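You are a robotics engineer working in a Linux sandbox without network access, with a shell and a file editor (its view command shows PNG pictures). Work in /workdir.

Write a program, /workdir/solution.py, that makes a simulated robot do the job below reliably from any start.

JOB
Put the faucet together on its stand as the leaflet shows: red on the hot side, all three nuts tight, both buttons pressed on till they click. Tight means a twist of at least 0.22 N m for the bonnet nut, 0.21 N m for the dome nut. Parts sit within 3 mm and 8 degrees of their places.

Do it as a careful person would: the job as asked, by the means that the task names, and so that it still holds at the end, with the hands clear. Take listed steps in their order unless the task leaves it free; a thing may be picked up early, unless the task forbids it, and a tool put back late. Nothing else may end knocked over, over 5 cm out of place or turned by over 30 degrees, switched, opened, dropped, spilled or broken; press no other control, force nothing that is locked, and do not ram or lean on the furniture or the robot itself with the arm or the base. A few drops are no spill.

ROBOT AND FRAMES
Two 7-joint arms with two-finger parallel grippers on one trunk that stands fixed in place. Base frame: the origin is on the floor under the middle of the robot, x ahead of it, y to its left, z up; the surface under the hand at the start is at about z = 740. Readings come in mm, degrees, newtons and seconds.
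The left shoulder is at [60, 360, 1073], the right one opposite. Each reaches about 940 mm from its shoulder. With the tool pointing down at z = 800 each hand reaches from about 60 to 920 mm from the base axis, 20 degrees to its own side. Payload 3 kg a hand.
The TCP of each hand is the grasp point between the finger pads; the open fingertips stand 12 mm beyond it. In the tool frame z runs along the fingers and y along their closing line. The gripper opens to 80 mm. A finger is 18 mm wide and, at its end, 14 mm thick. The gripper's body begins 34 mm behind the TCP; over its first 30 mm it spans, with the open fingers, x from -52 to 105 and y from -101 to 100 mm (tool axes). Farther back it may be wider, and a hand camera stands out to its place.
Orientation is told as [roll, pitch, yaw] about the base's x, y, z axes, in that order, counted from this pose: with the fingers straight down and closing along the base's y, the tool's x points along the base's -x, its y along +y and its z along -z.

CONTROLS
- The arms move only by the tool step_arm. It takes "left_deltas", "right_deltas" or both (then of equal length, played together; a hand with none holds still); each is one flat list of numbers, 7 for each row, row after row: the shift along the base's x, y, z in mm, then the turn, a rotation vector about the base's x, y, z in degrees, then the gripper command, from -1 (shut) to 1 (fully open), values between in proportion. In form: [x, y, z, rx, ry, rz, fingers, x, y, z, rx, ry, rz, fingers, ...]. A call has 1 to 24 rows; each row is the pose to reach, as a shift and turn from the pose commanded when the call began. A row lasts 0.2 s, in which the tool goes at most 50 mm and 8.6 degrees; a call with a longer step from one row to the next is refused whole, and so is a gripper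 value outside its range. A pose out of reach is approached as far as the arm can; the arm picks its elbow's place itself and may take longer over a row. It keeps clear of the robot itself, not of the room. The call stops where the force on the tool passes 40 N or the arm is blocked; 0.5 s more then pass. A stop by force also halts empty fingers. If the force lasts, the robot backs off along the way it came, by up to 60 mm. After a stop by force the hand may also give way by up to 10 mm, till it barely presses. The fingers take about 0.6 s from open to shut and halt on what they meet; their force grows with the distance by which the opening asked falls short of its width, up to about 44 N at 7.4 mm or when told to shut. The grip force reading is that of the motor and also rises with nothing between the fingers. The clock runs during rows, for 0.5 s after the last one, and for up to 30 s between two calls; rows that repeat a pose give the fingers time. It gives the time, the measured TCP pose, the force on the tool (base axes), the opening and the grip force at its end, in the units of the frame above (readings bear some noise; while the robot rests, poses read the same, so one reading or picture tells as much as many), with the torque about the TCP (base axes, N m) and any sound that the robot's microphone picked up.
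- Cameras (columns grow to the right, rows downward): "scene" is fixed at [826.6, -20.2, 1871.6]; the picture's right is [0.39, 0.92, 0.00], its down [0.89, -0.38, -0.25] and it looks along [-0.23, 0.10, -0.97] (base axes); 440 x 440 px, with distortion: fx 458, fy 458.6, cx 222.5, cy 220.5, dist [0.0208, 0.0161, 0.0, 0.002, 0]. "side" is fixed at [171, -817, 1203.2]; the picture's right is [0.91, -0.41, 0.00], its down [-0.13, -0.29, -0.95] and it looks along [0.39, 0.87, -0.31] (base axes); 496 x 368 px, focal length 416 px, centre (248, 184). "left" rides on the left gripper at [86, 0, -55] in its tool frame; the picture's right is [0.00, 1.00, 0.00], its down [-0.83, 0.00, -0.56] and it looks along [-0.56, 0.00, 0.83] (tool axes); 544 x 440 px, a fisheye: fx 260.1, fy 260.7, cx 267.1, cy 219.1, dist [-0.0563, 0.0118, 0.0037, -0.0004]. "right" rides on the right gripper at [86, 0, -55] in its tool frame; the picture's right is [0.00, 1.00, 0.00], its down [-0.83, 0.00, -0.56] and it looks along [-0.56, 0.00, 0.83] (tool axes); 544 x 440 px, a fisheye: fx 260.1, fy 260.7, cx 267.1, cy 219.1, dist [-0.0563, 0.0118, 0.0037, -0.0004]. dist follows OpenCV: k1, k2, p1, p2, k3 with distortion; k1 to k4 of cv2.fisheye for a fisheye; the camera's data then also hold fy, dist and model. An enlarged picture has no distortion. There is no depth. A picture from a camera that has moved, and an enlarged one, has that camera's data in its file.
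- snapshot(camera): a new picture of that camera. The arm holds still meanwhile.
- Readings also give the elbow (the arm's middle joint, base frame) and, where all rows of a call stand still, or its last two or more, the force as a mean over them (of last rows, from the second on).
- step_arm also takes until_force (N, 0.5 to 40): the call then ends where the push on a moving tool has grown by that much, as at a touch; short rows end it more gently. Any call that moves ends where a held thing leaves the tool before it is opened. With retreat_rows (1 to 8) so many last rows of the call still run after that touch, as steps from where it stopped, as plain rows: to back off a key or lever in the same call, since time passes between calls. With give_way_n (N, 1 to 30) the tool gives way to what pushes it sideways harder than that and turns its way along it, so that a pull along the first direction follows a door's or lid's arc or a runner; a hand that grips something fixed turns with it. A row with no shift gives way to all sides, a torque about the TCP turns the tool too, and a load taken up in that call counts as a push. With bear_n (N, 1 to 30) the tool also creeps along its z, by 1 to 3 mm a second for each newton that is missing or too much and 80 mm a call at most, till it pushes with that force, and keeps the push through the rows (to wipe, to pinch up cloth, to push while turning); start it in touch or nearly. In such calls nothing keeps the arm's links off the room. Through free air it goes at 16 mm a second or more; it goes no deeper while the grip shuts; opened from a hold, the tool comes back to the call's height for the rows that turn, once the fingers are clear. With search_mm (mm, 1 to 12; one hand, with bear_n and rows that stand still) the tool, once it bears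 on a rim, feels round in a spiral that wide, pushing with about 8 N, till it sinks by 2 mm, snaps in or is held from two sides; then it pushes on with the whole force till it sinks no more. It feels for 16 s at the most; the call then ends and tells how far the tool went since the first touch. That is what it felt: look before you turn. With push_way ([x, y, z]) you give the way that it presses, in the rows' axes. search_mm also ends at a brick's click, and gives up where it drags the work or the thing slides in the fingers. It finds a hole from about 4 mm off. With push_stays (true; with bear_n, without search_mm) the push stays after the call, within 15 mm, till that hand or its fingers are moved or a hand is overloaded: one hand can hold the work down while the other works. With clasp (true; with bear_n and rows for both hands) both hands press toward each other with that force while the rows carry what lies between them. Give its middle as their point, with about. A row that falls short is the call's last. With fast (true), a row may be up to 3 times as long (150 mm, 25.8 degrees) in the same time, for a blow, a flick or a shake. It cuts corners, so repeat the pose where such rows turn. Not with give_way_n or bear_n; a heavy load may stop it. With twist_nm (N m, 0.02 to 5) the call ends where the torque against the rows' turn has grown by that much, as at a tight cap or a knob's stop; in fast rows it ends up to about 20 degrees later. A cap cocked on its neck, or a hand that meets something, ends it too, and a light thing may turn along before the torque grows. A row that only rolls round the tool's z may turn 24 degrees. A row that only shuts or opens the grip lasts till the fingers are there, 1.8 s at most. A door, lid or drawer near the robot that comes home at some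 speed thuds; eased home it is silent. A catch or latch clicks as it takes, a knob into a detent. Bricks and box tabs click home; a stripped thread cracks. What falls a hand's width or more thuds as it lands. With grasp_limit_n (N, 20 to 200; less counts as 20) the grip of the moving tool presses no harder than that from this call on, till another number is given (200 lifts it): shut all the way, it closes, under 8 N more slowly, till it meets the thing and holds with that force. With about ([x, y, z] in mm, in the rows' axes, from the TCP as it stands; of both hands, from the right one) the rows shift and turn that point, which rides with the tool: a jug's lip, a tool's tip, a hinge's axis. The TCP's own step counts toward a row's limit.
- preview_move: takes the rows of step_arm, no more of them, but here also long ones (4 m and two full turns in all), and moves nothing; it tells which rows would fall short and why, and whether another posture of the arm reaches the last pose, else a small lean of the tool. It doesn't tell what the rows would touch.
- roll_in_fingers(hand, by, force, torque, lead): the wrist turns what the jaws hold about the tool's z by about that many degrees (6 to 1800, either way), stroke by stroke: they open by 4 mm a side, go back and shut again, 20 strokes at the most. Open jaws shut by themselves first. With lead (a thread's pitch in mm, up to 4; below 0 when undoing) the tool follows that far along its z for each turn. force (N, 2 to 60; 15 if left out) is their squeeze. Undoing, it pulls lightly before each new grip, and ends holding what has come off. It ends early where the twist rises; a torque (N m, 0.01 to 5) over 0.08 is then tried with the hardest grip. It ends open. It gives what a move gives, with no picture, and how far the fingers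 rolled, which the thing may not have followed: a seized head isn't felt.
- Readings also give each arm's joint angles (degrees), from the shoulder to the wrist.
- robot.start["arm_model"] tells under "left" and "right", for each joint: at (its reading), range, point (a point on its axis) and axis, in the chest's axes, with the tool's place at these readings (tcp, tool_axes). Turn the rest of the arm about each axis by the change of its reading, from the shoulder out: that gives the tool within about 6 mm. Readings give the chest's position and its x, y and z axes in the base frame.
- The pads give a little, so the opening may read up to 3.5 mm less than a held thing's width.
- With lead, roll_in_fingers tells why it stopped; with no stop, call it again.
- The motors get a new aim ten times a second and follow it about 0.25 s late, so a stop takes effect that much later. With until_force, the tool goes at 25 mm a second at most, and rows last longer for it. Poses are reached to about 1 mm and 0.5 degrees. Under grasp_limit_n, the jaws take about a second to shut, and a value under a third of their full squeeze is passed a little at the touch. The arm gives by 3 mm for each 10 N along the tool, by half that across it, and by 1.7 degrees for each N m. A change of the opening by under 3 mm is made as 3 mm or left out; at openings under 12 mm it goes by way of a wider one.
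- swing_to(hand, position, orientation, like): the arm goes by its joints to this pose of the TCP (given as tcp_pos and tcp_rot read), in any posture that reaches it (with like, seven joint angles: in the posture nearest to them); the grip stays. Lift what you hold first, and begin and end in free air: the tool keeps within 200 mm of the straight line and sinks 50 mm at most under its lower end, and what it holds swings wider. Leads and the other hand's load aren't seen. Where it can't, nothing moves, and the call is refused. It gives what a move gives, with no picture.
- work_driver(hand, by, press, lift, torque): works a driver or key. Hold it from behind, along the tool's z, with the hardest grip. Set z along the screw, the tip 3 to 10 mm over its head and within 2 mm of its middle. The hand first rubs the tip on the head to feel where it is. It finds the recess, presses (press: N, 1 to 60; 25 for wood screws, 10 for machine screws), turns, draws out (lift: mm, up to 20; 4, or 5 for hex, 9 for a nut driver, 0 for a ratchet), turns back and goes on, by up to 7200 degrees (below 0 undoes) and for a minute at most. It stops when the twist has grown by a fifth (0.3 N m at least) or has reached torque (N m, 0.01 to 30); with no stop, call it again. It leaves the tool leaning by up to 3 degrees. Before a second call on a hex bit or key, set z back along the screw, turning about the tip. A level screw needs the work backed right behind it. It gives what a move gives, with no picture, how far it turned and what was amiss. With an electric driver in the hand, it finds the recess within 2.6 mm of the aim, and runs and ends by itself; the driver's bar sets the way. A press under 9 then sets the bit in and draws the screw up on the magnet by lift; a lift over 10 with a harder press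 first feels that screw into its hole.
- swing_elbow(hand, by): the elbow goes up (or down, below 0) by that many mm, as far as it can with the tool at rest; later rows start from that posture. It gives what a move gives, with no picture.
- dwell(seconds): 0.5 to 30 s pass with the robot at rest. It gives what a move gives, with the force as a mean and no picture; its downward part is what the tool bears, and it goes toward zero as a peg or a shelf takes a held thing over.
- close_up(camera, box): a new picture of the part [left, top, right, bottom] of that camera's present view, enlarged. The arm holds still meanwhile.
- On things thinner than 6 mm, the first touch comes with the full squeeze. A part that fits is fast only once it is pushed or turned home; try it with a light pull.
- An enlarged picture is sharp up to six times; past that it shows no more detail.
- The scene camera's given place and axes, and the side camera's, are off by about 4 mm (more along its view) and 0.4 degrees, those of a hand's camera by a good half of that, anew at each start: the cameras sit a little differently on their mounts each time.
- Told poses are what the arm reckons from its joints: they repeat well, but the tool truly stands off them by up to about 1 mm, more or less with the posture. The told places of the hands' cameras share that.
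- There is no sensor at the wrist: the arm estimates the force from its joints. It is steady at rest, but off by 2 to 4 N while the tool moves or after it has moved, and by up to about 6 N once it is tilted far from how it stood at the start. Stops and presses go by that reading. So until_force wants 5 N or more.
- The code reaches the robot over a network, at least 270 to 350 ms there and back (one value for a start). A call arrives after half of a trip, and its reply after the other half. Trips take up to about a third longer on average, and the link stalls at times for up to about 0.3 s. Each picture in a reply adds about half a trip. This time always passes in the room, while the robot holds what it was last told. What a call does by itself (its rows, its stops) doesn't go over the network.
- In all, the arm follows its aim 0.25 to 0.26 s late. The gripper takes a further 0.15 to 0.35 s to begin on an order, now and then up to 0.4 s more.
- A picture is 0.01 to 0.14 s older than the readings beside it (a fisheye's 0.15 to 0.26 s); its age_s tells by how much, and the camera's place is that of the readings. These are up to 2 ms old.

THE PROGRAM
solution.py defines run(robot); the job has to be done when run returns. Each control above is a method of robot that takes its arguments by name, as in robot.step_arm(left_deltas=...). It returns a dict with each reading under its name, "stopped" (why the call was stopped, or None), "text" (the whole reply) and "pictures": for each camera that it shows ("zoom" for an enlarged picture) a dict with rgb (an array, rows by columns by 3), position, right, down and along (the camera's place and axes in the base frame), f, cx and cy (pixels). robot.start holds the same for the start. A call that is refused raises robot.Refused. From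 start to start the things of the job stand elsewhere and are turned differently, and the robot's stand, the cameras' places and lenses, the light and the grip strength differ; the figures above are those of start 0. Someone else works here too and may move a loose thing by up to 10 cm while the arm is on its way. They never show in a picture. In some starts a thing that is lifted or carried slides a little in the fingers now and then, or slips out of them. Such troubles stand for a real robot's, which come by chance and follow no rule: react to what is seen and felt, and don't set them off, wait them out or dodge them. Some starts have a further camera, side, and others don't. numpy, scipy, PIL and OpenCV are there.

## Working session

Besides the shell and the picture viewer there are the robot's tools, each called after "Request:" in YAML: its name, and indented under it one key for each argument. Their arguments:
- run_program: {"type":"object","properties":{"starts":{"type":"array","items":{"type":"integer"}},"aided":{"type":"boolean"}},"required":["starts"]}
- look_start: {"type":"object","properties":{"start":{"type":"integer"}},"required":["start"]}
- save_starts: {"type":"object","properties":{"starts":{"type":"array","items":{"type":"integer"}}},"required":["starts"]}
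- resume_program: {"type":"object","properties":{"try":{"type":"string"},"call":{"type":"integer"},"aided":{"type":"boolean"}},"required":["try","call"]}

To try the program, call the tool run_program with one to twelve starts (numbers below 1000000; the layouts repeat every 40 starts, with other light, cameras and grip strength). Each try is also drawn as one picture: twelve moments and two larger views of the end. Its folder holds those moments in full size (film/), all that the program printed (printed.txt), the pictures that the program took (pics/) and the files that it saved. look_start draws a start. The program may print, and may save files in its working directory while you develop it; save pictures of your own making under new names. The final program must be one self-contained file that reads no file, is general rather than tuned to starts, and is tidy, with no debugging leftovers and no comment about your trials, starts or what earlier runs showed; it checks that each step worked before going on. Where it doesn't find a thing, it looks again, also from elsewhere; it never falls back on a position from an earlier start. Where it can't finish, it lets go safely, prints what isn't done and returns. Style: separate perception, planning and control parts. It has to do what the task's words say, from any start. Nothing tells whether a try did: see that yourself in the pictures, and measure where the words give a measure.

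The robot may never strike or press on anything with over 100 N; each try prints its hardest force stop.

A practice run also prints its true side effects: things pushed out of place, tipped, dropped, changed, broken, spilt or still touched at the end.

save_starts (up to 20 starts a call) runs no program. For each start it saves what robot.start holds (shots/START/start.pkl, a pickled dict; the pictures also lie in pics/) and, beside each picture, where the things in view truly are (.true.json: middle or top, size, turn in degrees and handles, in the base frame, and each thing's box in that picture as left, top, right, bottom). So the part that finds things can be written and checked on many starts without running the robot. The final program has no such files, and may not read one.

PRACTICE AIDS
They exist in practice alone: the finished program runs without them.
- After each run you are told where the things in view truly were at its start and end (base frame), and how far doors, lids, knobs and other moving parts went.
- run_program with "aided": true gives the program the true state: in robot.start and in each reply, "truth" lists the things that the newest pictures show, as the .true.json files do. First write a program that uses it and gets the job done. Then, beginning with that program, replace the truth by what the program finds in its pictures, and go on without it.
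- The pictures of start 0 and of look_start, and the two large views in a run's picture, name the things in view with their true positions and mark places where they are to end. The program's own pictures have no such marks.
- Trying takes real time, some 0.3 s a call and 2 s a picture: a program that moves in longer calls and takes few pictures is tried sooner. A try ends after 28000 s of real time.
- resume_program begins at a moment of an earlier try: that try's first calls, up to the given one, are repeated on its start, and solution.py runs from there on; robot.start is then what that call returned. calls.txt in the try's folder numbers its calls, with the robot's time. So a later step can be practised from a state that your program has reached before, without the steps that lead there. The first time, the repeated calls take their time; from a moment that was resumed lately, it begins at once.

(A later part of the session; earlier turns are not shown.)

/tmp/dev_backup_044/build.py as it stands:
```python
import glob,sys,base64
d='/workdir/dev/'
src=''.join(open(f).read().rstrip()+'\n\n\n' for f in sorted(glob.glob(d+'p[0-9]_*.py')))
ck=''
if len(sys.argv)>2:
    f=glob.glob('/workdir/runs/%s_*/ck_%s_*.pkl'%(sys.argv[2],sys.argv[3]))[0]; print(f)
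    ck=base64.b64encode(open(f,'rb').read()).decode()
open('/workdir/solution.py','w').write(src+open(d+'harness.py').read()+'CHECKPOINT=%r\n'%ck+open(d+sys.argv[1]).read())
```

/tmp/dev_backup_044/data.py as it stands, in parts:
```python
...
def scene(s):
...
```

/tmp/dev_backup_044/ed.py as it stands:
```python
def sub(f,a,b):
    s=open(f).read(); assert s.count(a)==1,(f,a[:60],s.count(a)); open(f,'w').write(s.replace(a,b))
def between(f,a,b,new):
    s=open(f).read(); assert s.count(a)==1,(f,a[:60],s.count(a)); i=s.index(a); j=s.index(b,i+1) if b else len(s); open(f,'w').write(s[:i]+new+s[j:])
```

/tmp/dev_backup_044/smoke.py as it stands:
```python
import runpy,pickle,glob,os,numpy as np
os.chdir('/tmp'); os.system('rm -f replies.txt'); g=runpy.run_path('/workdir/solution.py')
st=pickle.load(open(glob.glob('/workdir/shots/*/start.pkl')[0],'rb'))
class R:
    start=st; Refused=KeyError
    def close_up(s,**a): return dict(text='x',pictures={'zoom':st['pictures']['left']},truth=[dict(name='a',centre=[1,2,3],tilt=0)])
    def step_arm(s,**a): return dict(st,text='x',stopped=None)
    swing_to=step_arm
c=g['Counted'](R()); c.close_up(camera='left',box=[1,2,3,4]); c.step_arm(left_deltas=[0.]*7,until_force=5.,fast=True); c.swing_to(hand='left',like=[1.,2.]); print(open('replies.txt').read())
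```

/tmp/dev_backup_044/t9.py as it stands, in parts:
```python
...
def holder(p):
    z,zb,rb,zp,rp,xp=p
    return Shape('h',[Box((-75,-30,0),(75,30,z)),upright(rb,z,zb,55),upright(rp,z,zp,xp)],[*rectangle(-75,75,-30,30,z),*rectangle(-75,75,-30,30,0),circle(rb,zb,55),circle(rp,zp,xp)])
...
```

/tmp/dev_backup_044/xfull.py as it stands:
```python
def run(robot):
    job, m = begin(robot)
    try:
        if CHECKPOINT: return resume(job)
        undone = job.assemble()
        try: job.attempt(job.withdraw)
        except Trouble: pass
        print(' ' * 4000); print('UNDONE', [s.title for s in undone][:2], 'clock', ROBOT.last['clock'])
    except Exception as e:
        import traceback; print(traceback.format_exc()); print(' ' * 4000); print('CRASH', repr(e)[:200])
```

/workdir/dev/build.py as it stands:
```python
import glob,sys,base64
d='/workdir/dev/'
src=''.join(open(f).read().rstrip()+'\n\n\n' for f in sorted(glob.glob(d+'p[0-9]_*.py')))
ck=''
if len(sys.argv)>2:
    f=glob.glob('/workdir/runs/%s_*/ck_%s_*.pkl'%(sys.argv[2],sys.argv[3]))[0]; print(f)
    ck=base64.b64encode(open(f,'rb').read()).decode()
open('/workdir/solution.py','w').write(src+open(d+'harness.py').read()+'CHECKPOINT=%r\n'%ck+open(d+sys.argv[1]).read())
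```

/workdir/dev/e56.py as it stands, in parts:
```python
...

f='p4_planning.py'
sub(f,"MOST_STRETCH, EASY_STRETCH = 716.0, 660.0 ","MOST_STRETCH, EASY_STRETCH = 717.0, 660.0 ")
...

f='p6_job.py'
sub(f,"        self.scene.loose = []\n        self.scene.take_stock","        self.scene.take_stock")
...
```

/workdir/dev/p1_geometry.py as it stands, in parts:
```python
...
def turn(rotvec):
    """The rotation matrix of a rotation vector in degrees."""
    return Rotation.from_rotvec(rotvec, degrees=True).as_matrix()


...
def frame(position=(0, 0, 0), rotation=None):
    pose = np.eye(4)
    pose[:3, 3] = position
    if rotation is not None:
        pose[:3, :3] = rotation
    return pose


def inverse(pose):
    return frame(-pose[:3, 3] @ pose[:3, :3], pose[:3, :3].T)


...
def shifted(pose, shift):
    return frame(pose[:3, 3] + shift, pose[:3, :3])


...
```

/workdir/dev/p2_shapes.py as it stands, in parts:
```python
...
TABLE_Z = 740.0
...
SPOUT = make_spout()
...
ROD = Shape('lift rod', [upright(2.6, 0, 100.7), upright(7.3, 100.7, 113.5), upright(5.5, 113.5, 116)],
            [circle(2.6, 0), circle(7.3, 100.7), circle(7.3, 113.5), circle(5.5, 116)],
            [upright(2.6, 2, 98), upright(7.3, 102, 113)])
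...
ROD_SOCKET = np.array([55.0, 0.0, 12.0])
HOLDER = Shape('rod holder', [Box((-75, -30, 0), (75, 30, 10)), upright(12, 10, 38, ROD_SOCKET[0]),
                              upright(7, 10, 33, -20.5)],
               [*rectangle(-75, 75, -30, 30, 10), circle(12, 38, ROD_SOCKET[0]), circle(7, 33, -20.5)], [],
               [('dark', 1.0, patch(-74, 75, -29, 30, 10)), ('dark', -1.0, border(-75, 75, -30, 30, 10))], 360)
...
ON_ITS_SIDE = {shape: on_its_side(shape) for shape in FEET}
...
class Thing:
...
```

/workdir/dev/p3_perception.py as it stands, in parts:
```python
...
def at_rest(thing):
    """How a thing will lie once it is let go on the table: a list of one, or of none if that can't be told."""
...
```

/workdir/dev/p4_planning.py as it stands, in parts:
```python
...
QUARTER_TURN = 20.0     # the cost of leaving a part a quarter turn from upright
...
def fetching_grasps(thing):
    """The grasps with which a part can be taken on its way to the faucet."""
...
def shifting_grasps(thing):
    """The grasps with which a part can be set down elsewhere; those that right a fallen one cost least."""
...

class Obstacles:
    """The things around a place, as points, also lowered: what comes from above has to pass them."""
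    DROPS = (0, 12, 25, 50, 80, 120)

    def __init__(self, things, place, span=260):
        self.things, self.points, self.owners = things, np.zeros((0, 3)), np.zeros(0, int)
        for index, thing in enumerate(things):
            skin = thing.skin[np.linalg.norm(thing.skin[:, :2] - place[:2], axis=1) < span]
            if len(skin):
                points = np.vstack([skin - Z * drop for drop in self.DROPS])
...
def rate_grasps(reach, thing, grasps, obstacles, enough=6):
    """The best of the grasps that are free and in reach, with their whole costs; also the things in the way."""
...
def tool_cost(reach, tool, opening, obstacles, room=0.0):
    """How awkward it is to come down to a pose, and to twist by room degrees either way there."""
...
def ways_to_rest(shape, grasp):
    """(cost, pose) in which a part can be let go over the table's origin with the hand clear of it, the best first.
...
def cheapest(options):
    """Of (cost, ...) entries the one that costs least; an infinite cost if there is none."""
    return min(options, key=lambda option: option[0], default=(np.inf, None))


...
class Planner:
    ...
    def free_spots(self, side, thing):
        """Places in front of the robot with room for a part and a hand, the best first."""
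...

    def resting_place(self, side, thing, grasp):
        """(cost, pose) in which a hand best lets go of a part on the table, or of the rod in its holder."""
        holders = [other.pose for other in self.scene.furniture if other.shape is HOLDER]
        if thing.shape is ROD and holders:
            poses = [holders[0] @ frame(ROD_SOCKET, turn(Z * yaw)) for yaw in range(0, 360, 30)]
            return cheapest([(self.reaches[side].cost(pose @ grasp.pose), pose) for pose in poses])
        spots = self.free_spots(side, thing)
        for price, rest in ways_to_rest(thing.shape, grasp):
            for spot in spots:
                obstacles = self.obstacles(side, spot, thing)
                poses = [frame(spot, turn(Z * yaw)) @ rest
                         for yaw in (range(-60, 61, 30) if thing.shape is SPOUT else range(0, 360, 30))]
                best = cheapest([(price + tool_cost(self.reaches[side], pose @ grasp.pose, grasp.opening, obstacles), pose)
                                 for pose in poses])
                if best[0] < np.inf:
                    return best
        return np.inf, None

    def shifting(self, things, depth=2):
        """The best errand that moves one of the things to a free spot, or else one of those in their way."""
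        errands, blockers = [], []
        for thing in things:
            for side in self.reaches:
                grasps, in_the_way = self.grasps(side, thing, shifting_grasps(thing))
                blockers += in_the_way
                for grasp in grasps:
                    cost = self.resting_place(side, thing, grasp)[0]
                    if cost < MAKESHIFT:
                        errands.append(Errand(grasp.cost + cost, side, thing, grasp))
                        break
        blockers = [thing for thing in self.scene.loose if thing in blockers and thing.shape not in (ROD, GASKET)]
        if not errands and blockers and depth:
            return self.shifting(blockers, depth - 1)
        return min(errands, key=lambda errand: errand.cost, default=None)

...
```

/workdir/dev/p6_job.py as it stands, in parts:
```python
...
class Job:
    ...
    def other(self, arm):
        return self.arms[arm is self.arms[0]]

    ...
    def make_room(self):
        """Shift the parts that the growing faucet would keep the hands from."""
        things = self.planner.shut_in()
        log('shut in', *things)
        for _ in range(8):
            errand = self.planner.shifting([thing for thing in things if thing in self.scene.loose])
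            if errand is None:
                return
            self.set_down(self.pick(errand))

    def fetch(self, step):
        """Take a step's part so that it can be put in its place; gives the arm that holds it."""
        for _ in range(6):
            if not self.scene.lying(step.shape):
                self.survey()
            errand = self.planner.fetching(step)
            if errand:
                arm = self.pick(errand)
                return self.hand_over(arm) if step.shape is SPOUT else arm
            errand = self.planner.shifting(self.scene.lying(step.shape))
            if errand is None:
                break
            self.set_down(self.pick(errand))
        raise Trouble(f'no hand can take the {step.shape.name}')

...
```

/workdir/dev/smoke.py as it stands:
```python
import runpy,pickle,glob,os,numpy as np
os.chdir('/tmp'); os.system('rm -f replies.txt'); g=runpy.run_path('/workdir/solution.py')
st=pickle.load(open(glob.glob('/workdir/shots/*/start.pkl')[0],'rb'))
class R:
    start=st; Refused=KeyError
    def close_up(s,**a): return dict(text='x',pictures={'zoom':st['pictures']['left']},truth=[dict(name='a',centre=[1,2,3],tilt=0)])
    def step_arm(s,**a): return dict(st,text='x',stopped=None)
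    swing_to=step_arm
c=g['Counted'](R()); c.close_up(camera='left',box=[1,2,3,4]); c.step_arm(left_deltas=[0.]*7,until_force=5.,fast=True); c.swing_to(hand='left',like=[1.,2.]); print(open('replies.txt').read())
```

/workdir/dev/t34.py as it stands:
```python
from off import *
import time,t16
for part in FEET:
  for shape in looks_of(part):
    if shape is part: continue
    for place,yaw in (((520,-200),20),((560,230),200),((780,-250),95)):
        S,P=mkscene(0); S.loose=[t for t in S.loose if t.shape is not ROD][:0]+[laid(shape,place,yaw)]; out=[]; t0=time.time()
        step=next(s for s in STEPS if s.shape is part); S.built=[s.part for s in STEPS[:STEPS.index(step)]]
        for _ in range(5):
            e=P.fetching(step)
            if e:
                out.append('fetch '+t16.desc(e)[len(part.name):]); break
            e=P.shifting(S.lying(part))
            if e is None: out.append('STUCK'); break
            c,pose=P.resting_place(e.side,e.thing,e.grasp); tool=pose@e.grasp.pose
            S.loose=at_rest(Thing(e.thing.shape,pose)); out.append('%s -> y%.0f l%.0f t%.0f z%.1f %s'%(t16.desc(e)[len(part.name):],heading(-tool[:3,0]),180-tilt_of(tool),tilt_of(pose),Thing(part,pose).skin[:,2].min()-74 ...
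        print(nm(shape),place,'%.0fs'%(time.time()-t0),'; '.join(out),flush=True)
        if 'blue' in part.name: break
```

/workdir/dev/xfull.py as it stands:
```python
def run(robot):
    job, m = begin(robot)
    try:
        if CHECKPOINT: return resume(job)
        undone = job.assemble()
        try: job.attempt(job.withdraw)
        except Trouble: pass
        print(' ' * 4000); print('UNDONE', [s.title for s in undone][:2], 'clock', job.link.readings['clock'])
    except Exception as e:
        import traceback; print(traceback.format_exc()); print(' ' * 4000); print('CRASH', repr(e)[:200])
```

```bash
cd /workdir/dev; export OMP_NUM_THREADS=1; cat ed.py; cat > e57.py <<'EOF'
from ed import *
f='p4_planning.py'
between(f,"    def resting_place(self, side, thing, grasp):","    def shifting(self, things, depth=2):",'''    def resting_place(self, side, thing, grasp):
        """(cost, pose) in which a hand best lets go of a part on the table, or of the rod in its holder."""
        holders = [other.pose for other in self.scene.furniture if other.shape is HOLDER]
        if thing.shape is ROD and holders:
            poses = [holders[0] @ frame(ROD_SOCKET, turn(Z * yaw)) for yaw in range(0, 360, 30)]
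            return cheapest([(self.reaches[side].cost(pose @ grasp.pose), pose) for pose in poses])
        spots = self.free_spots(side, thing)
        yaws = range(-60, 61, 30) if thing.shape is SPOUT else range(0, 360, 30)
        for price, rest in ways_to_rest(thing.shape, grasp):
            sequels = next_grasps(thing.shape, rest)
            for spot in spots:
                obstacles = self.obstacles(side, spot, thing)
                options = []
                for place in [frame(spot, turn(Z * yaw)) for yaw in yaws]:
                    cost = price + tool_cost(self.reaches[side], place @ rest @ grasp.pose, grasp.opening, obstacles)
                    if sequels and cost < np.inf:
                        cost += min(sequel.cost + reach.cost(place @ sequel.pose)
                                    for sequel in sequels for reach in self.reaches.values()) / 2
                    options.append((cost, place @ rest))
                if cheapest(options)[0] < np.inf:
                    return cheapest(options)
        return np.inf, None

''')
sub(f,'''class Obstacles:
    """The things around''','''def next_grasps(shape, rest):
    """If a part is let go on its side in a pose over the table's origin: the grasps, there, that right it."""
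    table = frame(Z * TABLE_Z)
    return [replace(grasp, pose=inverse(table) @ thing.pose @ grasp.pose)
            for thing in at_rest(Thing(shape, table @ rest)) if thing.shape in ON_ITS_SIDE.values()
            for grasp in fetching_grasps(thing) or shifting_grasps(thing) if grasp.cost < QUARTER_TURN]


class Obstacles:
    """The things around''')
sub('p6_job.py',"        for _ in range(6):\n            if not self.scene.lying","        for _ in range(8):\n            if not self.scene.lying")
EOF
python e57.py; grep -n "def shifting(self" p4_planning.py; time python t34.py 2>&1 | cut -c1-200 | grep "up\|780"
```

```text
def sub(f,a,b):
    s=open(f).read(); assert s.count(a)==1,(f,a[:60],s.count(a)); open(f,'w').write(s.replace(a,b))
def between(f,a,b,new):
    s=open(f).read(); assert s.count(a)==1,(f,a[:60],s.count(a)); i=s.index(a); j=s.index(b,i+1) if b else len(s); open(f,'w').write(s[:i]+new+s[j:])
477:    def shifting(self, things, depth=2):
valve seat/side (780, -250) 1s  r c18.9 y5 l28 -> y150 l48 t166 z2.6 ['']; fetch  l c3.7 y-90 l0
bonnet nut/side (780, -250) 2s  r c46.0 y5 l0 -> y60 l0 t90 z0.0 ['/side'];  l c11.7 y-120 l32 -> y180 l53 t5 z3.3 ['']; fetch  l c2.5 y-90 l0
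bonnet nut/up (520, -200) 3s  r c54.0 y95 l28 -> y150 l57 t95 z2.2 ['/side'];  r c12.5 y150 l32 -> y180 l53 t5 z3.3 ['']; fetch  l c2.4 y-90 l0
bonnet nut/up (560, 230) 5s  l c54.1 y-85 l28 -> y180 l57 t95 z2.2 ['/side'];  r c45.9 y-0 l0 -> y60 l0 t90 z0.0 ['/side'];  l c11.7 y-120 l32 -> y180 l53 t5 z3.3 ['']; fetch  l c2.5 y-90 l0
bonnet nut/up (780, -250) 3s  r c54.1 y50 l28 -> y150 l57 t95 z2.2 ['/side'];  r c11.8 y150 l32 -> y150 l53 t5 z3.3 ['']; fetch  l c2.5 y-90 l0
dome nut/side (780, -250) 3s  r c45.8 y5 l0 -> y60 l0 t90 z0.0 ['/side'];  l c17.3 y-120 l24 -> y180 l52 t14 z1.6 ['']; fetch  l c2.1 y-90 l0
dome nut/up (520, -200) 8s  r c54.9 y95 l28 -> y150 l52 t100 z0.0 ['/side'];  r c48.0 y150 l24 -> y120 l24 t90 z0.0 ['/side'];  r c47.4 y120 l16 -> y90 l16 t90 z0.0 ['/side'];  r c11.7 y90 l32 -> y180
dome nut/up (560, 230) 10s  l c55.0 y-85 l28 -> y-150 l52 t100 z0.0 ['/side'];  r c45.5 y30 l0 -> y60 l0 t90 z0.0 ['/side'];  r c45.3 y60 l0 -> y60 l0 t90 z0.0 ['/side'];  r c45.3 y60 l0 -> y60 l0 t90
dome nut/up (780, -250) 7s  r c55.0 y50 l28 -> y150 l52 t100 z0.0 ['/side'];  r c46.4 y150 l0 -> y120 l0 t90 z0.0 ['/side'];  r c17.0 y120 l24 -> y150 l52 t14 z1.6 ['']; fetch  l c2.0 y-90 l0
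trim sleeve/side (780, -250) 2s  r c21.2 y-175 l16 -> y180 l60 t14 z4.3 ['']; fetch  l c1.8 y-90 l0
trim sleeve/up (520, -200) 7s  r c47.5 y95 l32 -> y150 l58 t90 z0.0 ['/side'];  r c45.6 y150 l12 -> y90 l12 t90 z0.0 ['/side'];  r c6.0 y90 l36 -> y180 l54 t0 z0.0 ['']; fetch  l c1.8 y-90 l0
trim sleeve/up (560, 230) 9s  l c47.5 y-85 l32 -> y-150 l58 t90 z0.0 ['/side'];  r c44.2 y30 l0 -> y60 l0 t90 z0.0 ['/side'];  r c44.0 y60 l0 -> y60 l0 t90 z0.0 ['/side'];  l c11.7 y-120 l24 -> y180 l
trim sleeve/up (780, -250) 6s  r c47.6 y65 l32 -> y150 l58 t90 z0.0 ['/side'];  r c45.6 y150 l12 -> y90 l12 t90 z0.0 ['/side'];  r c6.0 y90 l36 -> y180 l54 t0 z0.0 ['']; fetch  l c1.8 y-90 l0
handle/side (780, -250) 2s  r c13.2 y5 l28 -> y150 l52 t170 z0.0 ['']; fetch  l c1.8 y-105 l0
lift rod/side (780, -250) 1s  r c46.1 y5 l15 -> y150 l12 t90 z0.0 ['/side']; fetch  r c6.0 y150 l37
red cartridge/side (780, -250) 3s  r c43.9 y5 l0 -> y60 l0 t90 z0.0 ['/side'];  l c4.2 y-120 l24 -> y180 l66 t0 z0.0 ['']; fetch  l c1.8 y-90 l0
red button/side (780, -250) 3s  r c46.9 y5 l0 -> y60 l0 t90 z0.0 ['/side'];  l c23.4 y-120 l24 -> y180 l52 t14 z5.8 ['']; fetch  l c2.5 y-90 l0
red button/up (520, -200) 7s  r c57.6 y95 l28 -> y150 l52 t100 z1.5 ['/side'];  r c48.9 y150 l24 -> y120 l24 t90 z0.0 ['/side'];  r c48.5 y120 l16 -> y90 l16 t90 z0.0 ['/side'];  r c17.1 y90 l28 -> y1
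red button/up (560, 230) 8s  l c57.6 y-85 l28 -> y-150 l52 t100 z1.5 ['/side'];  r c46.7 y30 l0 -> y60 l0 t90 z0.0 ['/side'];  r c46.5 y60 l0 -> y60 l0 t90 z0.0 ['/side'];  l c23.4 y-120 l24 -> y180 l
red button/up (780, -250) 6s  r c57.7 y50 l28 -> y150 l52 t100 z1.6 ['/side'];  r c46.8 y150 l0 -> y120 l0 t90 z0.0 ['/side'];  r c15.8 y120 l28 -> y150 l48 t14 z1.8 ['']; fetch  l c2.4 y-90 l0
blue button/up (520, -200) 8s  r c57.6 y95 l28 -> y150 l52 t100 z1.5 ['/side'];  r c48.9 y150 l24 -> y120 l24 t90 z0.0 ['/side'];  r c48.5 y120 l16 -> y90 l16 t90 z0.0 ['/side'];  r c17.1 y90 l28 -> y
real	2m19.143s
user	2m11.551s
sys	0m0.758s
```

```bash
cd /workdir/dev; export OMP_NUM_THREADS=1; time python t16.py 9 16 0 4 5 11 14 17 18 19 2>&1 | cut -c1-420
```

```text
9 [ 626. -100.] 38s shift(gasket r c4.4 y92 l0 ->[448. 342.]); shift(deck plate l c5.3 y4 l5 ->[448. 338.]); shift(valve seat r c8.8 y-8 l20 ->[410.  40.]); pre4(red cartridge r c4.9 y37 l24 ->[410.  40.])
16 [677.  49.] 39s shift(deck plate l c12.7 y-5 l28 ->[ 412. -138.]); shift(valve seat l c5.1 y180 l20 ->[450.   0.]); pre4(blue button r c6.1 y30 l28 ->[450.   0.]); pre4(trim sleeve l c12.7 y-38 l36 ->[450. 120.]); hard(spout l c11.1 y-151 l3)
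0 [624.  50.] 89s pre4(spout l c3.5 y-124 l8 ->[ 423. -208.]); pre4(red button l c3.6 y-30 l0 ->[490. -60.]); pre4(dome nut l c2.3 y-22 l0 ->[490. 220.]); pre4(bonnet nut l c5.0 y-27 l24 ->[410. -20.]); hard(spout r c9.0 y68 l3)
4 [626. -50.] 32s shift(deck plate l c9.0 y-15 l16 ->[407. 100.]); hard(valve seat r c9.8 y165 l0); pre4(trim sleeve r c7.2 y7 l32 ->[410.  20.])
5 [625.   0.] 38s pre4(spout r c3.1 y81 l2 ->[ 479. -200.]); pre4(red button r c5.7 y7 l20 ->[450.  60.]); pre4(red cartridge l c7.0 y-15 l32 ->[ 490. -100.])
11 [625.  -0.] 59s shift(gasket l c4.3 y-85 l0 ->[448. 298.]); shift(deck plate l c7.2 y-85 l16 ->[447. 299.]); shift(valve seat l c5.2 y180 l12 ->[430.   0.]); pre4(red cartridge l c5.8 y-22 l28 ->[430.  -0.]); pre4(spout r c6.8 y121 l14 ->[539. 220.])
14 [625.  99.] 29s shift(deck plate l c5.5 y14 l20 ->[ 408. -238.]); shift(valve seat l c5.5 y-8 l20 ->[490. -20.]); pre4(spout r c5.0 y-10 l10 ->[ 462. -193.])
17 [625.  98.] 41s shift(deck plate l c4.8 y5 l5 ->[409. 283.]); pre4(trim sleeve l c1.6 y-75 l0 ->[410.  60.]); pre4(handle l c5.4 y-35 l20 ->[450. 180.]); pre4(red button r c10.5 y23 l24 ->[490.  20.])
18 [626.  -0.] 37s shift(deck plate r c7.8 y70 l2 ->[413. 360.]); pre4(dome nut r c7.2 y8 l20 ->[430.   0.]); pre4(spout l c11.1 y-149 l49 ->[479. 400.]); hard(spout l c9.1 y-52 l3)
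19 [623. 100.] 28s pre4(spout l c4.3 y-153 l15 ->[472. 252.]); pre4(trim sleeve r c6.4 y15 l28 ->[450.  20.])
real	3m47.831s
user	6m53.949s
sys	0m1.256s
```

```bash
cd /workdir/dev; export OMP_NUM_THREADS=1; cat > e58.py <<'EOF'
from ed import *
f='p4_planning.py'
between(f,"        for price, rest in ways_to_rest(thing.shape, grasp):\n            sequels","    def shifting(self, things, depth=2):",'''        for price, rest in ways_to_rest(thing.shape, grasp):
            fallen, sequels = next_grasps(thing.shape, rest)
            for spot in spots:
                obstacles = self.obstacles(side, spot, thing)
                options = []
                for place in [frame(spot, turn(Z * yaw)) for yaw in yaws]:
                    cost = price + tool_cost(self.reaches[side], place @ rest @ grasp.pose, grasp.opening, obstacles)
                    if sequels and cost < np.inf:
                        then = Thing(fallen.shape, place @ fallen.pose)
                        cost += min([sequel.cost / 2 for reach in self.reaches.values()
                                     for sequel in rate_grasps(reach, then, sequels, obstacles, 1)[0]], default=np.inf)
                    options.append((cost, place @ rest))
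                if cheapest(options)[0] < np.inf:
                    return cheapest(options)
        return np.inf, None

''')
between(f,"def next_grasps(shape, rest):","class Obstacles:",'''def next_grasps(shape, rest):
    """If a part is let go on its side in a pose over the origin: how it then lies, and the grasps that right it."""
    for thing in at_rest(Thing(shape, shifted(rest, Z * TABLE_Z))):
        if thing.shape in ON_ITS_SIDE.values():
            grasps = [grasp for grasp in fetching_grasps(thing) or shifting_grasps(thing) if grasp.cost < QUARTER_TURN]
            return Thing(thing.shape, shifted(thing.pose, -Z * TABLE_Z)), grasps
    return None, []


''')
EOF
python e58.py; time python t34.py 2>&1 | cut -c1-230 | grep "up\|780"
```

```text
valve seat/side (780, -250) 1s  r c18.9 y5 l28 -> y150 l48 t166 z2.6 ['']; fetch  l c3.7 y-90 l0
bonnet nut/side (780, -250) 3s  r c46.0 y5 l0 -> y60 l0 t90 z0.0 ['/side'];  l c11.7 y-120 l32 -> y180 l53 t5 z3.3 ['']; fetch  l c2.5 y-90 l0
bonnet nut/up (520, -200) 5s  r c54.1 y95 l28 -> y120 l57 t95 z2.2 ['/side'];  r c11.6 y120 l32 -> y180 l53 t5 z3.3 ['']; fetch  l c2.4 y-90 l0
bonnet nut/up (560, 230) 6s  l c54.1 y-85 l28 -> y-120 l57 t95 z2.2 ['/side'];  l c11.8 y-120 l32 -> y180 l53 t5 z3.3 ['']; fetch  l c2.5 y-90 l0
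bonnet nut/up (780, -250) 4s  r c54.1 y50 l28 -> y150 l57 t95 z2.2 ['/side'];  r c11.8 y150 l32 -> y150 l53 t5 z3.3 ['']; fetch  l c2.5 y-90 l0
dome nut/side (780, -250) 8s  r c47.0 y5 l0 -> y150 l0 t90 z0.0 ['/side'];  r c13.7 y150 l52 -> y120 l28 t10 z0.0 ['']; fetch  l c2.1 y-90 l0
dome nut/up (520, -200) 14s  r c54.8 y95 l28 -> y150 l52 t100 z0.0 ['/side'];  r c10.9 y150 l32 -> y150 l53 t5 z2.3 ['']; fetch  l c2.0 y-90 l0
dome nut/up (560, 230) 13s  r c55.3 y80 l28 -> y150 l52 t100 z0.0 ['/side'];  r c10.9 y150 l32 -> y150 l53 t5 z2.3 ['']; fetch  l c2.0 y-90 l0
dome nut/up (780, -250) 6s  r c56.6 y50 l28 -> y120 l52 t100 z0.0 ['/side'];  r c11.8 y120 l32 -> y150 l53 t5 z0.0 ['']; fetch  l c2.1 y-90 l0
trim sleeve/side (780, -250) 1s  r c21.2 y-175 l16 -> y180 l60 t14 z4.3 ['']; fetch  l c1.8 y-90 l0
trim sleeve/up (520, -200) 9s  r c47.7 y95 l32 -> y120 l58 t90 z0.0 ['/side'];  r c5.5 y120 l36 -> y150 l54 t0 z0.0 ['']; fetch  l c1.9 y-90 l0
trim sleeve/up (560, 230) 9s  r c48.5 y5 l32 -> y120 l58 t90 z0.0 ['/side'];  r c5.5 y120 l36 -> y150 l54 t0 z0.0 ['']; fetch  l c1.9 y-90 l0
trim sleeve/up (780, -250) 6s  r c47.9 y65 l32 -> y120 l58 t90 z0.0 ['/side'];  r c5.5 y120 l36 -> y150 l54 t0 z0.0 ['']; fetch  l c1.9 y-90 l0
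handle/side (780, -250) 1s  r c13.2 y5 l28 -> y150 l52 t170 z0.0 ['']; fetch  l c1.8 y-105 l0
lift rod/side (780, -250) 2s  r c46.1 y5 l15 -> y150 l12 t90 z0.0 ['/side']; fetch  r c6.0 y150 l37
red cartridge/side (780, -250) 4s  r c43.9 y5 l0 -> y60 l0 t90 z0.0 ['/side'];  l c4.2 y-120 l24 -> y180 l66 t0 z0.0 ['']; fetch  l c1.8 y-90 l0
red button/side (780, -250) 6s  r c47.5 y5 l0 -> y150 l0 t90 z0.0 ['/side'];  r c16.0 y150 l48 -> y120 l28 t14 z0.0 ['']; fetch  l c2.5 y-90 l0
red button/up (520, -200) 9s  r c60.5 y95 l28 -> y180 l52 t100 z1.5 ['/side'];  r c24.0 y180 l24 -> y150 l52 t14 z5.8 ['']; fetch  l c2.5 y-90 l0
red button/up (560, 230) 9s  l c58.4 y-85 l28 -> y-60 l52 t100 z1.5 ['/side'];  r c17.1 y120 l48 -> y90 l28 t14 z0.0 ['']; fetch  l c2.6 y-90 l0
red button/up (780, -250) 5s  r c58.4 y50 l28 -> y120 l52 t100 z1.6 ['/side'];  r c16.5 y-60 l48 -> y120 l28 t14 z0.0 ['']; fetch  l c2.5 y-90 l0
blue button/up (520, -200) 9s  r c60.5 y95 l28 -> y180 l52 t100 z1.5 ['/side'];  r c24.0 y180 l24 -> y150 l52 t14 z5.8 ['']; fetch  r c2.5 y90 l0
real	3m2.615s
user	3m1.820s
sys	0m0.461s
```

```bash
cd /workdir/dev; for s in 11 0 7 9 13; do echo "== $s"; grep -a -A14 "pick lift rod" ../runs/045_start$s/printed.txt | cut -c1-200 | head -14; done
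```

```text
== 11
[1056] pick lift rod@[822.5 -76.7 752. ] y29.7 t0.0 s0.00 right yaw 30 lean 20 cost 4.64
[1065]   gripped 14.00 31.1
[1067]   in hand lift rod@[821.9 -76.2 752. ] y29.8 t2.0 s0.63 shift [ 0.04 -0.33 -0.03] free 0.43 err [ 0.8  0.3 -0. ] tilt 2
[1071]   in hand lift rod@[804.3 -86.7 897.9] y29.5 t9.3 s0.52 shift [-0.13  0.87 -0.01] free 0.55 ERR [-7.6 -3.9 -0.8] tilt 2
[1074]   in hand lift rod@[647.8  -0.2 832.3] y30.2 t0.2 s0.54 shift [-0.01 -0.07  0.21] free 0.65 ERR [-5.5 -2.2 -1.7] tilt 11
[1079]   aligned 4 [-0.14 -0.14 -0.31] [-0.16  0.09  0.05]
[1084]     drive [ 0.36 -0.24  7.79] [-2.1 -0.9  7.7]
[1087]     drive [ 0.46 -0.54  7.29] [ 0.6  2.6 -0.7]
[1087]   sank to -3.71 [0. 0. 0.]
[1090]   in hand lift rod@[647.3   0.2 831.5] y60.2 t0.2 s0.60 shift [ 0.28  0.42 -0.13] free 0.62 ERR [-3.  -5.  -2.5] tilt 13
[1092]   aligned 1 [ 0.1  -0.23  0.35] [ 0.13 -0.13  0.03]
[1097]     drive [ 0.   -0.73  5.55] [ 0.6  2.  -0.9]
[1099]     drive [ 0.3  -1.43  4.65] [0.9 2.8 0.1]
[1100]   sank to -6.15 [1.2 0.  0. ]
== 0
[1039] pick lift rod@[ 815.3 -111.   752. ] y28.6 t0.0 s0.00 right yaw 44 lean 16 cost 4.22
[1048]   gripped 13.90 43.6
[1050]   in hand lift rod@[ 816.3 -110.3  752.7] y28.6 t1.2 s0.57 shift [ 0.01  0.35 -0.71] free 0.72 err [-1.   0.8  0.7] tilt 1
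[1054]   in hand lift rod@[ 812.8 -112.7  897.5] y29.0 t1.0 s0.65 shift [ 0.02 -0.25  0.94] free 0.79 err [-1.6 -1.1  0.4] tilt 1
[1057]   in hand lift rod@[646.9  49.5 831.8] y-15.3 t0.2 s0.71 shift [-0.03 -0.34  0.03] free 0.73 err [ 0.5  0.6 -0.2] tilt 0
[1061]   aligned 3 [-0.09 -0.26 -0.31] [ 0.03  0.03 -0.03]
[1069]     drive [ 0.21 -0.06  0.09] [0.3 0.6 8.6]
[1070]   sank to -11.11 [0. 0. 0.]
[1077]     drive [0.31 0.04 0.99] [ 1.3  0.4 14.1]
[1078]   released at -13.01 clicks 2
[1080] checkpoint step17
                                                                                                                                                                                                        
UNDONE [] clock 1924.8
== 7
[1089] pick lift rod@[ 783.6 -181.2  752. ] y4.5 t0.0 s0.00 right yaw 57 lean 0 cost 2.44
[1098]   gripped 14.10 35.4
[1100]   in hand lift rod@[ 785.9 -179.1  752.2] y4.5 t2.6 s0.42 shift [ 0.01 -0.82 -0.21] free 0.58 err [-0.8  2.4  0.1] tilt 1
[1104]   in hand lift rod@[ 779.6 -185.3  897.6] y5.0 t2.1 s0.50 shift [-0.01 -0.1  -0.11] free 0.77 err [-2.2 -1.6  0.5] tilt 1
[1107]   in hand lift rod@[646.3  -0.4 831.7] y38.0 t0.1 s0.75 shift [0.31 0.37 0.36] free 0.80 err [-0.8  0.6 -0.3] tilt 0
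[1112]   aligned 4 [-0.61 -0.88 -0.45] [ 0.02  0.   -0.04]
[1117]     drive [0.19 0.02 0.35] [0.7 0.4 0.2]
[1118]   sank to -10.55 [0. 0. 0.]
[1122]     drive [0.19 0.32 1.65] [ 0.2  0.4 10.2]
[1123]   released at -12.35 clicks 2
[1125] checkpoint step17
                                                                                                                                                                                                        
UNDONE [] clock 1899.2
== 9
[1025] pick lift rod@[ 705.5 -322.5  752. ] y19.1 t0.0 s0.00 right yaw 49 lean 0 cost 2.16
[1034]   gripped 14.10 30.8
[1036]   in hand lift rod@[ 708.3 -319.7  752.1] y19.1 t3.2 s0.36 shift [-0.02 -0.12 -0.1 ] free 0.64 err [1.2 2.1 0. ] tilt 1
[1040]   in hand lift rod@[ 700.7 -323.7  898.8] y19.6 t1.1 s0.63 shift [ 0.04 -0.05 -0.76] free 0.81 err [-1.4 -1.5  0.8] tilt 1
[1043]   in hand lift rod@[648.3 -99.1 832.1] y-29.1 t0.1 s0.64 shift [-0.12  0.2   0.14] free 0.76 ERR [-1.  -0.1  3.1] tilt 2
[1045]   aligned 1 [ 0.05 -0.28  0.16] [ 0.04  0.02 -0.23]
[1050]     drive [-0.15  0.62 -0.24] [-0.8 -0.2 -0.4]
[1050]   sank to -11.24 [0. 0. 0.]
[1052]     drive [ 1.05 -0.08  2.66] [-1.7  0.4  8.8]
[1053]   released at -11.34 clicks 2
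[1055] checkpoint step17
                                                                                                                                                                                                        
UNDONE [] clock 1831.7
== 13
[999] pick lift rod@[ 724.1 -372.7  752. ] y-16.6 t0.0 s0.00 right yaw 43 lean 0 cost 2.19
[1008]   gripped 14.00 37.7
[1010]   in hand lift rod@[ 726.6 -371.8  752.7] y-16.6 t1.8 s0.42 shift [-0.   -0.83 -0.69] free 0.63 err [-0.1  1.2  0.7] tilt 0
[1014]   in hand lift rod@[ 721.9 -374.2  897.5] y-16.5 t1.9 s0.62 shift [ 0.05  0.04 -0.07] free 0.83 err [-0.8 -0.9  0.5] tilt 0
[1017]   in hand lift rod@[ 646.8 -100.   831.6] y0.3 t0.2 s0.77 shift [ 0.25 -0.03  1.19] free 0.79 err [ 0.8  2.  -1.4] tilt 0
[1021]   aligned 3 [-0.1   0.36  0.24] [-0.12 -0.01 -0.21]
[1027]     drive [-0.2  -0.64 -0.36] [-1.1  1.7  0.8]
[1027]   sank to -11.36 [0. 0. 0.]
[1028]     drive [0.2  0.66 0.44] [-1.3  1.9  0.1]
[1028]   released at -13.56 clicks 2
[1030] checkpoint step17
                                                                                                                                                                                                        
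UNDONE [] clock 1783.6
```

```bash
cd /workdir/dev; export OMP_NUM_THREADS=1; python build.py xfull.py; python smoke.py | head -5
```

```text
1 close_up l
   truth []
2 step_arm l rows1 [0.0, 0.0, 0.0, 0.0, 0.0, 0.0, 0.0] {'until_force': 5.0, 'fast': True} -> [498.3, 264.7, 1145.9] [0.0, 0.0, 0.0] F[0.0, 0.0, 0.0] o80.0 j[5, -20, 7, 129, 2, 71, 10] x
3 swing_to l rows0 [] {'hand': 'left', 'like': [1.0, 2.0]} -> [498.3, 264.7, 1145.9] [0.0, 0.0, 0.0] F[0.0, 0.0, 0.0] o80.0 j[5, -20, 7, 129, 2, 71, 10] x
```

Request:
run_program:
  starts: [10,11,12,14,15,16,17,18,19]
  aided: true

```text
start 10: the program ran to its end; ended at 2243 s after 1293 calls; force stops 0; side effects: none; picture: runs/046_start10/film.png
truly, at the start (base frame, mm): deck gasket middle [742.0, 356.0, 759.0], turned -88.0 degrees; deck plate middle [629.0, 345.0, 750.0], turned 16.0 degrees; valve seat middle [773.0, -33.0, 745.0], turned -133.0 degrees; red cartridge middle [905.0, 338.0, 770.0], turned 155.0 degrees; trim sleeve middle [832.0, -41.0, 755.0], turned 110.0 degrees; faucet handle middle [559.0, 43.0, 752.0], turned -148.0 degrees; valve seat middle [666.0, 202.0, 745.0], turned -85.0 degrees; blue cartridge middle [631.0, 244.0, 770.0], turned -148.0 degrees; trim sleeve middle [646.0, -119.0, 755.0], turned -163.0 degrees; faucet handle middle [852.0, -341.0, 752.0], turned 60.0 degrees; faucet spout middle [857.0, 141.0, 753.0], turned 9.0 degrees; lift rod middle [825.0, -150.0, 810.0], turned -63.0 degrees; bonnet nut middle [595.0, 153.0, 748.0], turned 132.0 degrees; red index button middle [588.0, -169.0, 745.0], turned 91.0 degrees; bonnet nut middle [618.0, 443.0, 748.0], turned -166.0 degrees; blue index button middle [766.0, -287.0, 745.0], turned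 -17.0 degrees
truly, at the end (base frame, mm): deck gasket middle [679.0, 50.0, 791.0], turned -90.0 degrees; deck plate middle [679.0, 50.0, 800.0], turned -90.0 degrees; valve seat middle [675.0, -1.0, 799.0], turned 170.0 degrees; red cartridge middle [675.0, 102.0, 833.0], turned 92.0 degrees; trim sleeve middle [676.0, 100.0, 818.0], turned 152.0 degrees; faucet handle middle [676.0, 101.0, 845.0], turned 164.0 degrees; valve seat middle [675.0, 100.0, 799.0], turned -60.0 degrees; blue cartridge middle [676.0, -1.0, 833.0], turned -179.0 degrees; trim sleeve middle [675.0, 0.0, 818.0], turned -133.0 degrees; faucet handle middle [675.0, -1.0, 845.0], turned 105.0 degrees; faucet spout middle [632.0, 51.0, 839.0], turned -91.0 degrees; lift rod middle [699.0, 48.0, 836.0], turned -104.0 degrees; bonnet nut middle [675.0, -1.0, 820.0], turned -127.0 degrees; red index button middle [675.0, 102.0, 864.0], turned 121.0 degrees; bonnet nut middle [675.0, 101.0, 820.0], turned 134.0 degrees; blue index button middle [676.0, -1.0, 864.0], turned 32.0 degrees
                                                                                                                                                                                                                                                                                                                                                                                                                                                                                                                                                                                                                                                                                                                                                                                                                                                                                                                                                                                                                                                                                                                                                                                                                                                                                                                                                                          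                                                                                                                                                                                                                                                                                                                                                                                                                                                                                                                                                                                                                                                                                                                                                                                                                                                                                                                                                                                                                                                                                                                                                                                                  
UNDONE [] clock 2242.7

start 11: the program ran to its end; ended at 1974 s after 1194 calls; force stops 0; side effects: none; picture: runs/046_start11/film.png
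truly, at the start (base frame, mm): deck gasket middle [712.0, 277.0, 759.0], turned -85.0 degrees; deck plate middle [840.0, 294.0, 759.0], turned -173.0 degrees; valve seat middle [622.0, 216.0, 745.0], turned -169.0 degrees; red cartridge middle [844.0, 76.0, 770.0], turned 63.0 degrees; trim sleeve middle [611.0, -243.0, 755.0], turned 157.0 degrees; faucet handle middle [717.0, -275.0, 752.0], turned 170.0 degrees; valve seat middle [694.0, 41.0, 745.0], turned -4.0 degrees; blue cartridge middle [482.0, 79.0, 770.0], turned -148.0 degrees; trim sleeve middle [691.0, -475.0, 755.0], turned 9.0 degrees; faucet handle middle [438.0, -138.0, 752.0], turned -177.0 degrees; faucet spout middle [899.0, -422.0, 753.0], turned -84.0 degrees; lift rod middle [819.0, -76.0, 810.0], turned -60.0 degrees; bonnet nut middle [350.0, 142.0, 748.0], turned -103.0 degrees; red index button middle [465.0, -313.0, 745.0], turned -164.0 degrees; bonnet nut middle [545.0, 7.0, 748.0], turned -92.0 degrees; blue index button middle [810.0, -301.0, 745.0], turned 100.0 degrees
truly, at the end (base frame, mm): deck gasket middle [629.0, -1.0, 791.0], turned -90.0 degrees; deck plate middle [629.0, 0.0, 800.0], turned -90.0 degrees; valve seat middle [624.0, 51.0, 799.0], turned -151.0 degrees; red cartridge middle [625.0, 51.0, 833.0], turned -29.0 degrees; trim sleeve middle [626.0, 51.0, 818.0], turned 158.0 degrees; faucet handle middle [625.0, -51.0, 845.0], turned 179.0 degrees; valve seat middle [625.0, -50.0, 799.0], turned -1.0 degrees; blue cartridge middle [626.0, -51.0, 833.0], turned -166.0 degrees; trim sleeve middle [626.0, -51.0, 818.0], turned 69.0 degrees; faucet handle middle [625.0, 51.0, 845.0], turned -136.0 degrees; faucet spout middle [582.0, 0.0, 839.0], turned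 -91.0 degrees; lift rod middle [648.0, 1.0, 836.0], turned -90.0 degrees; bonnet nut middle [625.0, 51.0, 820.0], turned -111.0 degrees; red index button middle [625.0, 51.0, 864.0], turned -119.0 degrees; bonnet nut middle [625.0, -51.0, 820.0], turned -2.0 degrees; blue index button middle [626.0, -51.0, 864.0], turned 116.0 degrees
                                                                                                                                                                                                                                                                                                                                                                                                                                                                                                                                                                                                                                                                                                                                                                                                                                                                                                                                                                                                                                                                                                                                                                                                                                                                                                                                                                                                                                                                                                                                                                                                                                                                                                                                                                                                                                                                                                                                                                                                                                                                                                                                              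                                                                                                                                                                                                                                                                                                                                                                                                                              
UNDONE [] clock 1974.0

start 12: the program ran to its end; ended at 3286 s after 2392 calls; force stops 0; side effects: none; picture: runs/046_start12/film.png
truly, at the start (base frame, mm): deck gasket middle [705.0, 332.0, 759.0], turned -83.0 degrees; deck plate middle [585.0, 388.0, 747.0], turned 68.0 degrees; valve seat middle [537.0, -76.0, 745.0], turned 75.0 degrees; red cartridge middle [582.0, 15.0, 770.0], turned 47.0 degrees; trim sleeve middle [812.0, 50.0, 755.0], turned 141.0 degrees; faucet handle middle [759.0, -425.0, 752.0], turned -107.0 degrees; valve seat middle [764.0, -30.0, 745.0], turned 150.0 degrees; blue cartridge middle [829.0, 131.0, 770.0], turned 72.0 degrees; trim sleeve middle [613.0, -118.0, 755.0], turned 55.0 degrees; faucet handle middle [920.0, -318.0, 752.0], turned -112.0 degrees; faucet spout middle [483.0, -226.0, 753.0], turned 173.0 degrees; lift rod middle [864.0, -155.0, 810.0], turned -105.0 degrees; bonnet nut middle [503.0, 97.0, 748.0], turned -7.0 degrees; red index button middle [745.0, -321.0, 745.0], turned -51.0 degrees; bonnet nut middle [665.0, 205.0, 748.0], turned 124.0 degrees; blue index button middle [688.0, -298.0, 745.0], turned -127.0 degrees
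truly, at the end (base frame, mm): deck gasket middle [679.0, 50.0, 792.0], turned -90.0 degrees; deck plate middle [679.0, 50.0, 800.0], turned -90.0 degrees; valve seat middle [674.0, 101.0, 799.0], turned 141.0 degrees; red cartridge middle [676.0, 101.0, 833.0], turned 18.0 degrees; trim sleeve middle [451.0, -98.0, 755.0], turned -159.0 degrees; faucet handle middle [759.0, -425.0, 752.0], turned -107.0 degrees; valve seat middle [675.0, -1.0, 799.0], turned 59.0 degrees; blue cartridge middle [676.0, -1.0, 833.0], turned -23.0 degrees; trim sleeve middle [613.0, -118.0, 755.0], turned 55.0 degrees; faucet handle middle [451.0, 197.0, 752.0], turned 49.0 degrees; faucet spout middle [483.0, -226.0, 753.0], turned 173.0 degrees; lift rod middle [864.0, -155.0, 810.0], turned -105.0 degrees; bonnet nut middle [675.0, 101.0, 820.0], turned -13.0 degrees; red index button middle [745.0, -321.0, 745.0], turned -51.0 degrees; bonnet nut middle [675.0, -1.0, 820.0], turned 76.0 degrees; blue index button middle [688.0, -298.0, 745.0], turned -127.0 degrees
                                                                                                                                                                                                                                                                                                                                                                                                                                                                                                                                                                                                                                                                                                                                                                                                                                                                                                                                                                                                                                                                                                                                                                                                                                                                                                                                                                                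                                                                                                                                                                                                                                                                                                                                                                                                                                                                                                                                                                                                                                                                                                                                                                                                                                                                                                                                                                                                                                                                                                                                              
UNDONE ['the bonnet nut on the cold side', 'the spout'] clock 3286.3

start 14: the program ran to its end; ended at 1945 s after 1104 calls; force stops 1, the hardest at 40 N; side effects: none; picture: runs/046_start14/film.png
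truly, at the start (base frame, mm): deck gasket middle [702.0, 382.0, 759.0], turned -74.0 degrees; deck plate middle [817.0, 476.0, 756.0], turned 14.0 degrees; valve seat middle [821.0, 102.0, 745.0], turned 132.0 degrees; red cartridge middle [488.0, 88.0, 770.0], turned 173.0 degrees; trim sleeve middle [640.0, -232.0, 755.0], turned 175.0 degrees; faucet handle middle [568.0, -156.0, 752.0], turned 78.0 degrees; valve seat middle [739.0, 179.0, 745.0], turned -176.0 degrees; blue cartridge middle [605.0, 480.0, 770.0], turned -153.0 degrees; trim sleeve middle [762.0, 78.0, 755.0], turned -16.0 degrees; faucet handle middle [380.0, -27.0, 752.0], turned -3.0 degrees; faucet spout middle [854.0, -179.0, 753.0], turned 169.0 degrees; lift rod middle [700.0, -58.0, 810.0], turned -90.0 degrees; bonnet nut middle [765.0, 255.0, 748.0], turned -19.0 degrees; red index button middle [579.0, -316.0, 745.0], turned 85.0 degrees; bonnet nut middle [465.0, 291.0, 748.0], turned -151.0 degrees; blue index button middle [692.0, -130.0, 745.0], turned 42.0 degrees
truly, at the end (base frame, mm): deck gasket middle [629.0, 100.0, 791.0], turned -90.0 degrees; deck plate middle [629.0, 100.0, 800.0], turned -90.0 degrees; valve seat middle [625.0, 49.0, 799.0], turned 170.0 degrees; red cartridge middle [625.0, 151.0, 833.0], turned -173.0 degrees; trim sleeve middle [626.0, 50.0, 818.0], turned -155.0 degrees; faucet handle middle [625.0, 151.0, 845.0], turned 105.0 degrees; valve seat middle [624.0, 151.0, 799.0], turned -115.0 degrees; blue cartridge middle [625.0, 49.0, 833.0], turned -98.0 degrees; trim sleeve middle [625.0, 150.0, 818.0], turned -61.0 degrees; faucet handle middle [377.0, -26.0, 752.0], turned -5.0 degrees; faucet spout middle [582.0, 100.0, 839.0], turned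 -90.0 degrees; lift rod middle [700.0, -58.0, 810.0], turned -90.0 degrees; bonnet nut middle [625.0, 151.0, 820.0], turned -78.0 degrees; red index button middle [579.0, -316.0, 745.0], turned 85.0 degrees; bonnet nut middle [625.0, 49.0, 819.0], turned -173.0 degrees; blue index button middle [692.0, -130.0, 745.0], turned 42.0 degrees
                                                                                                                                                                                                                                                                                                                                                                                                                                                                                                                                                                                                                                                                                                                                                                                                                                                                                                                                                                                                                                                                                                                                                                                                                                                                                                                                                                                                                                                                                                                                                                                                                                                                                                                                                                                                                                                                                                                                                                                                                                                                                                                                           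                                                                                                                                                                                                                                                                                                                                                                      
UNDONE ['the handle on the cold side', 'the button on the hot side'] clock 1944.4

start 15: the program ran to its end; ended at 772 s after 364 calls; force stops 1, the hardest at 44 N; side effects: none; picture: runs/046_start15/film.png
truly, at the start (base frame, mm): deck gasket middle [696.0, 181.0, 759.0], turned -91.0 degrees; deck plate middle [559.0, 95.0, 747.0], turned 120.0 degrees; valve seat middle [398.0, -55.0, 745.0], turned 87.0 degrees; red cartridge middle [799.0, -65.0, 770.0], turned -50.0 degrees; trim sleeve middle [516.0, -309.0, 755.0], turned -108.0 degrees; faucet handle middle [649.0, -485.0, 752.0], turned -177.0 degrees; valve seat middle [508.0, 67.0, 745.0], turned 91.0 degrees; blue cartridge middle [373.0, 43.0, 770.0], turned -176.0 degrees; trim sleeve middle [749.0, -187.0, 755.0], turned 62.0 degrees; faucet handle middle [729.0, -545.0, 752.0], turned -161.0 degrees; faucet spout middle [566.0, -326.0, 753.0], turned -110.0 degrees; lift rod middle [786.0, -297.0, 810.0], turned -74.0 degrees; bonnet nut middle [472.0, -64.0, 748.0], turned -71.0 degrees; red index button middle [592.0, -438.0, 745.0], turned 34.0 degrees; bonnet nut middle [721.0, 37.0, 748.0], turned -84.0 degrees; blue index button middle [807.0, -395.0, 745.0], turned 36.0 degrees
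truly, at the end (base frame, mm): deck gasket middle [628.0, -100.0, 810.0], turned -90.0 degrees; deck plate middle [559.0, 95.0, 747.0], turned 120.0 degrees; valve seat middle [398.0, -55.0, 745.0], turned 87.0 degrees; red cartridge middle [799.0, -65.0, 770.0], turned -50.0 degrees; trim sleeve middle [516.0, -309.0, 755.0], turned -108.0 degrees; faucet handle middle [649.0, -485.0, 752.0], turned -177.0 degrees; valve seat middle [508.0, 67.0, 745.0], turned 91.0 degrees; blue cartridge middle [373.0, 43.0, 770.0], turned -176.0 degrees; trim sleeve middle [749.0, -187.0, 755.0], turned 62.0 degrees; faucet handle middle [729.0, -545.0, 752.0], turned -161.0 degrees; faucet spout middle [566.0, -326.0, 753.0], turned -110.0 degrees; lift rod middle [786.0, -297.0, 810.0], turned -74.0 degrees; bonnet nut middle [472.0, -64.0, 748.0], turned -71.0 degrees; red index button middle [592.0, -438.0, 745.0], turned 34.0 degrees; bonnet nut middle [721.0, 37.0, 748.0], turned -84.0 degrees; blue index button middle [807.0, -395.0, 745.0], turned 36.0 degrees
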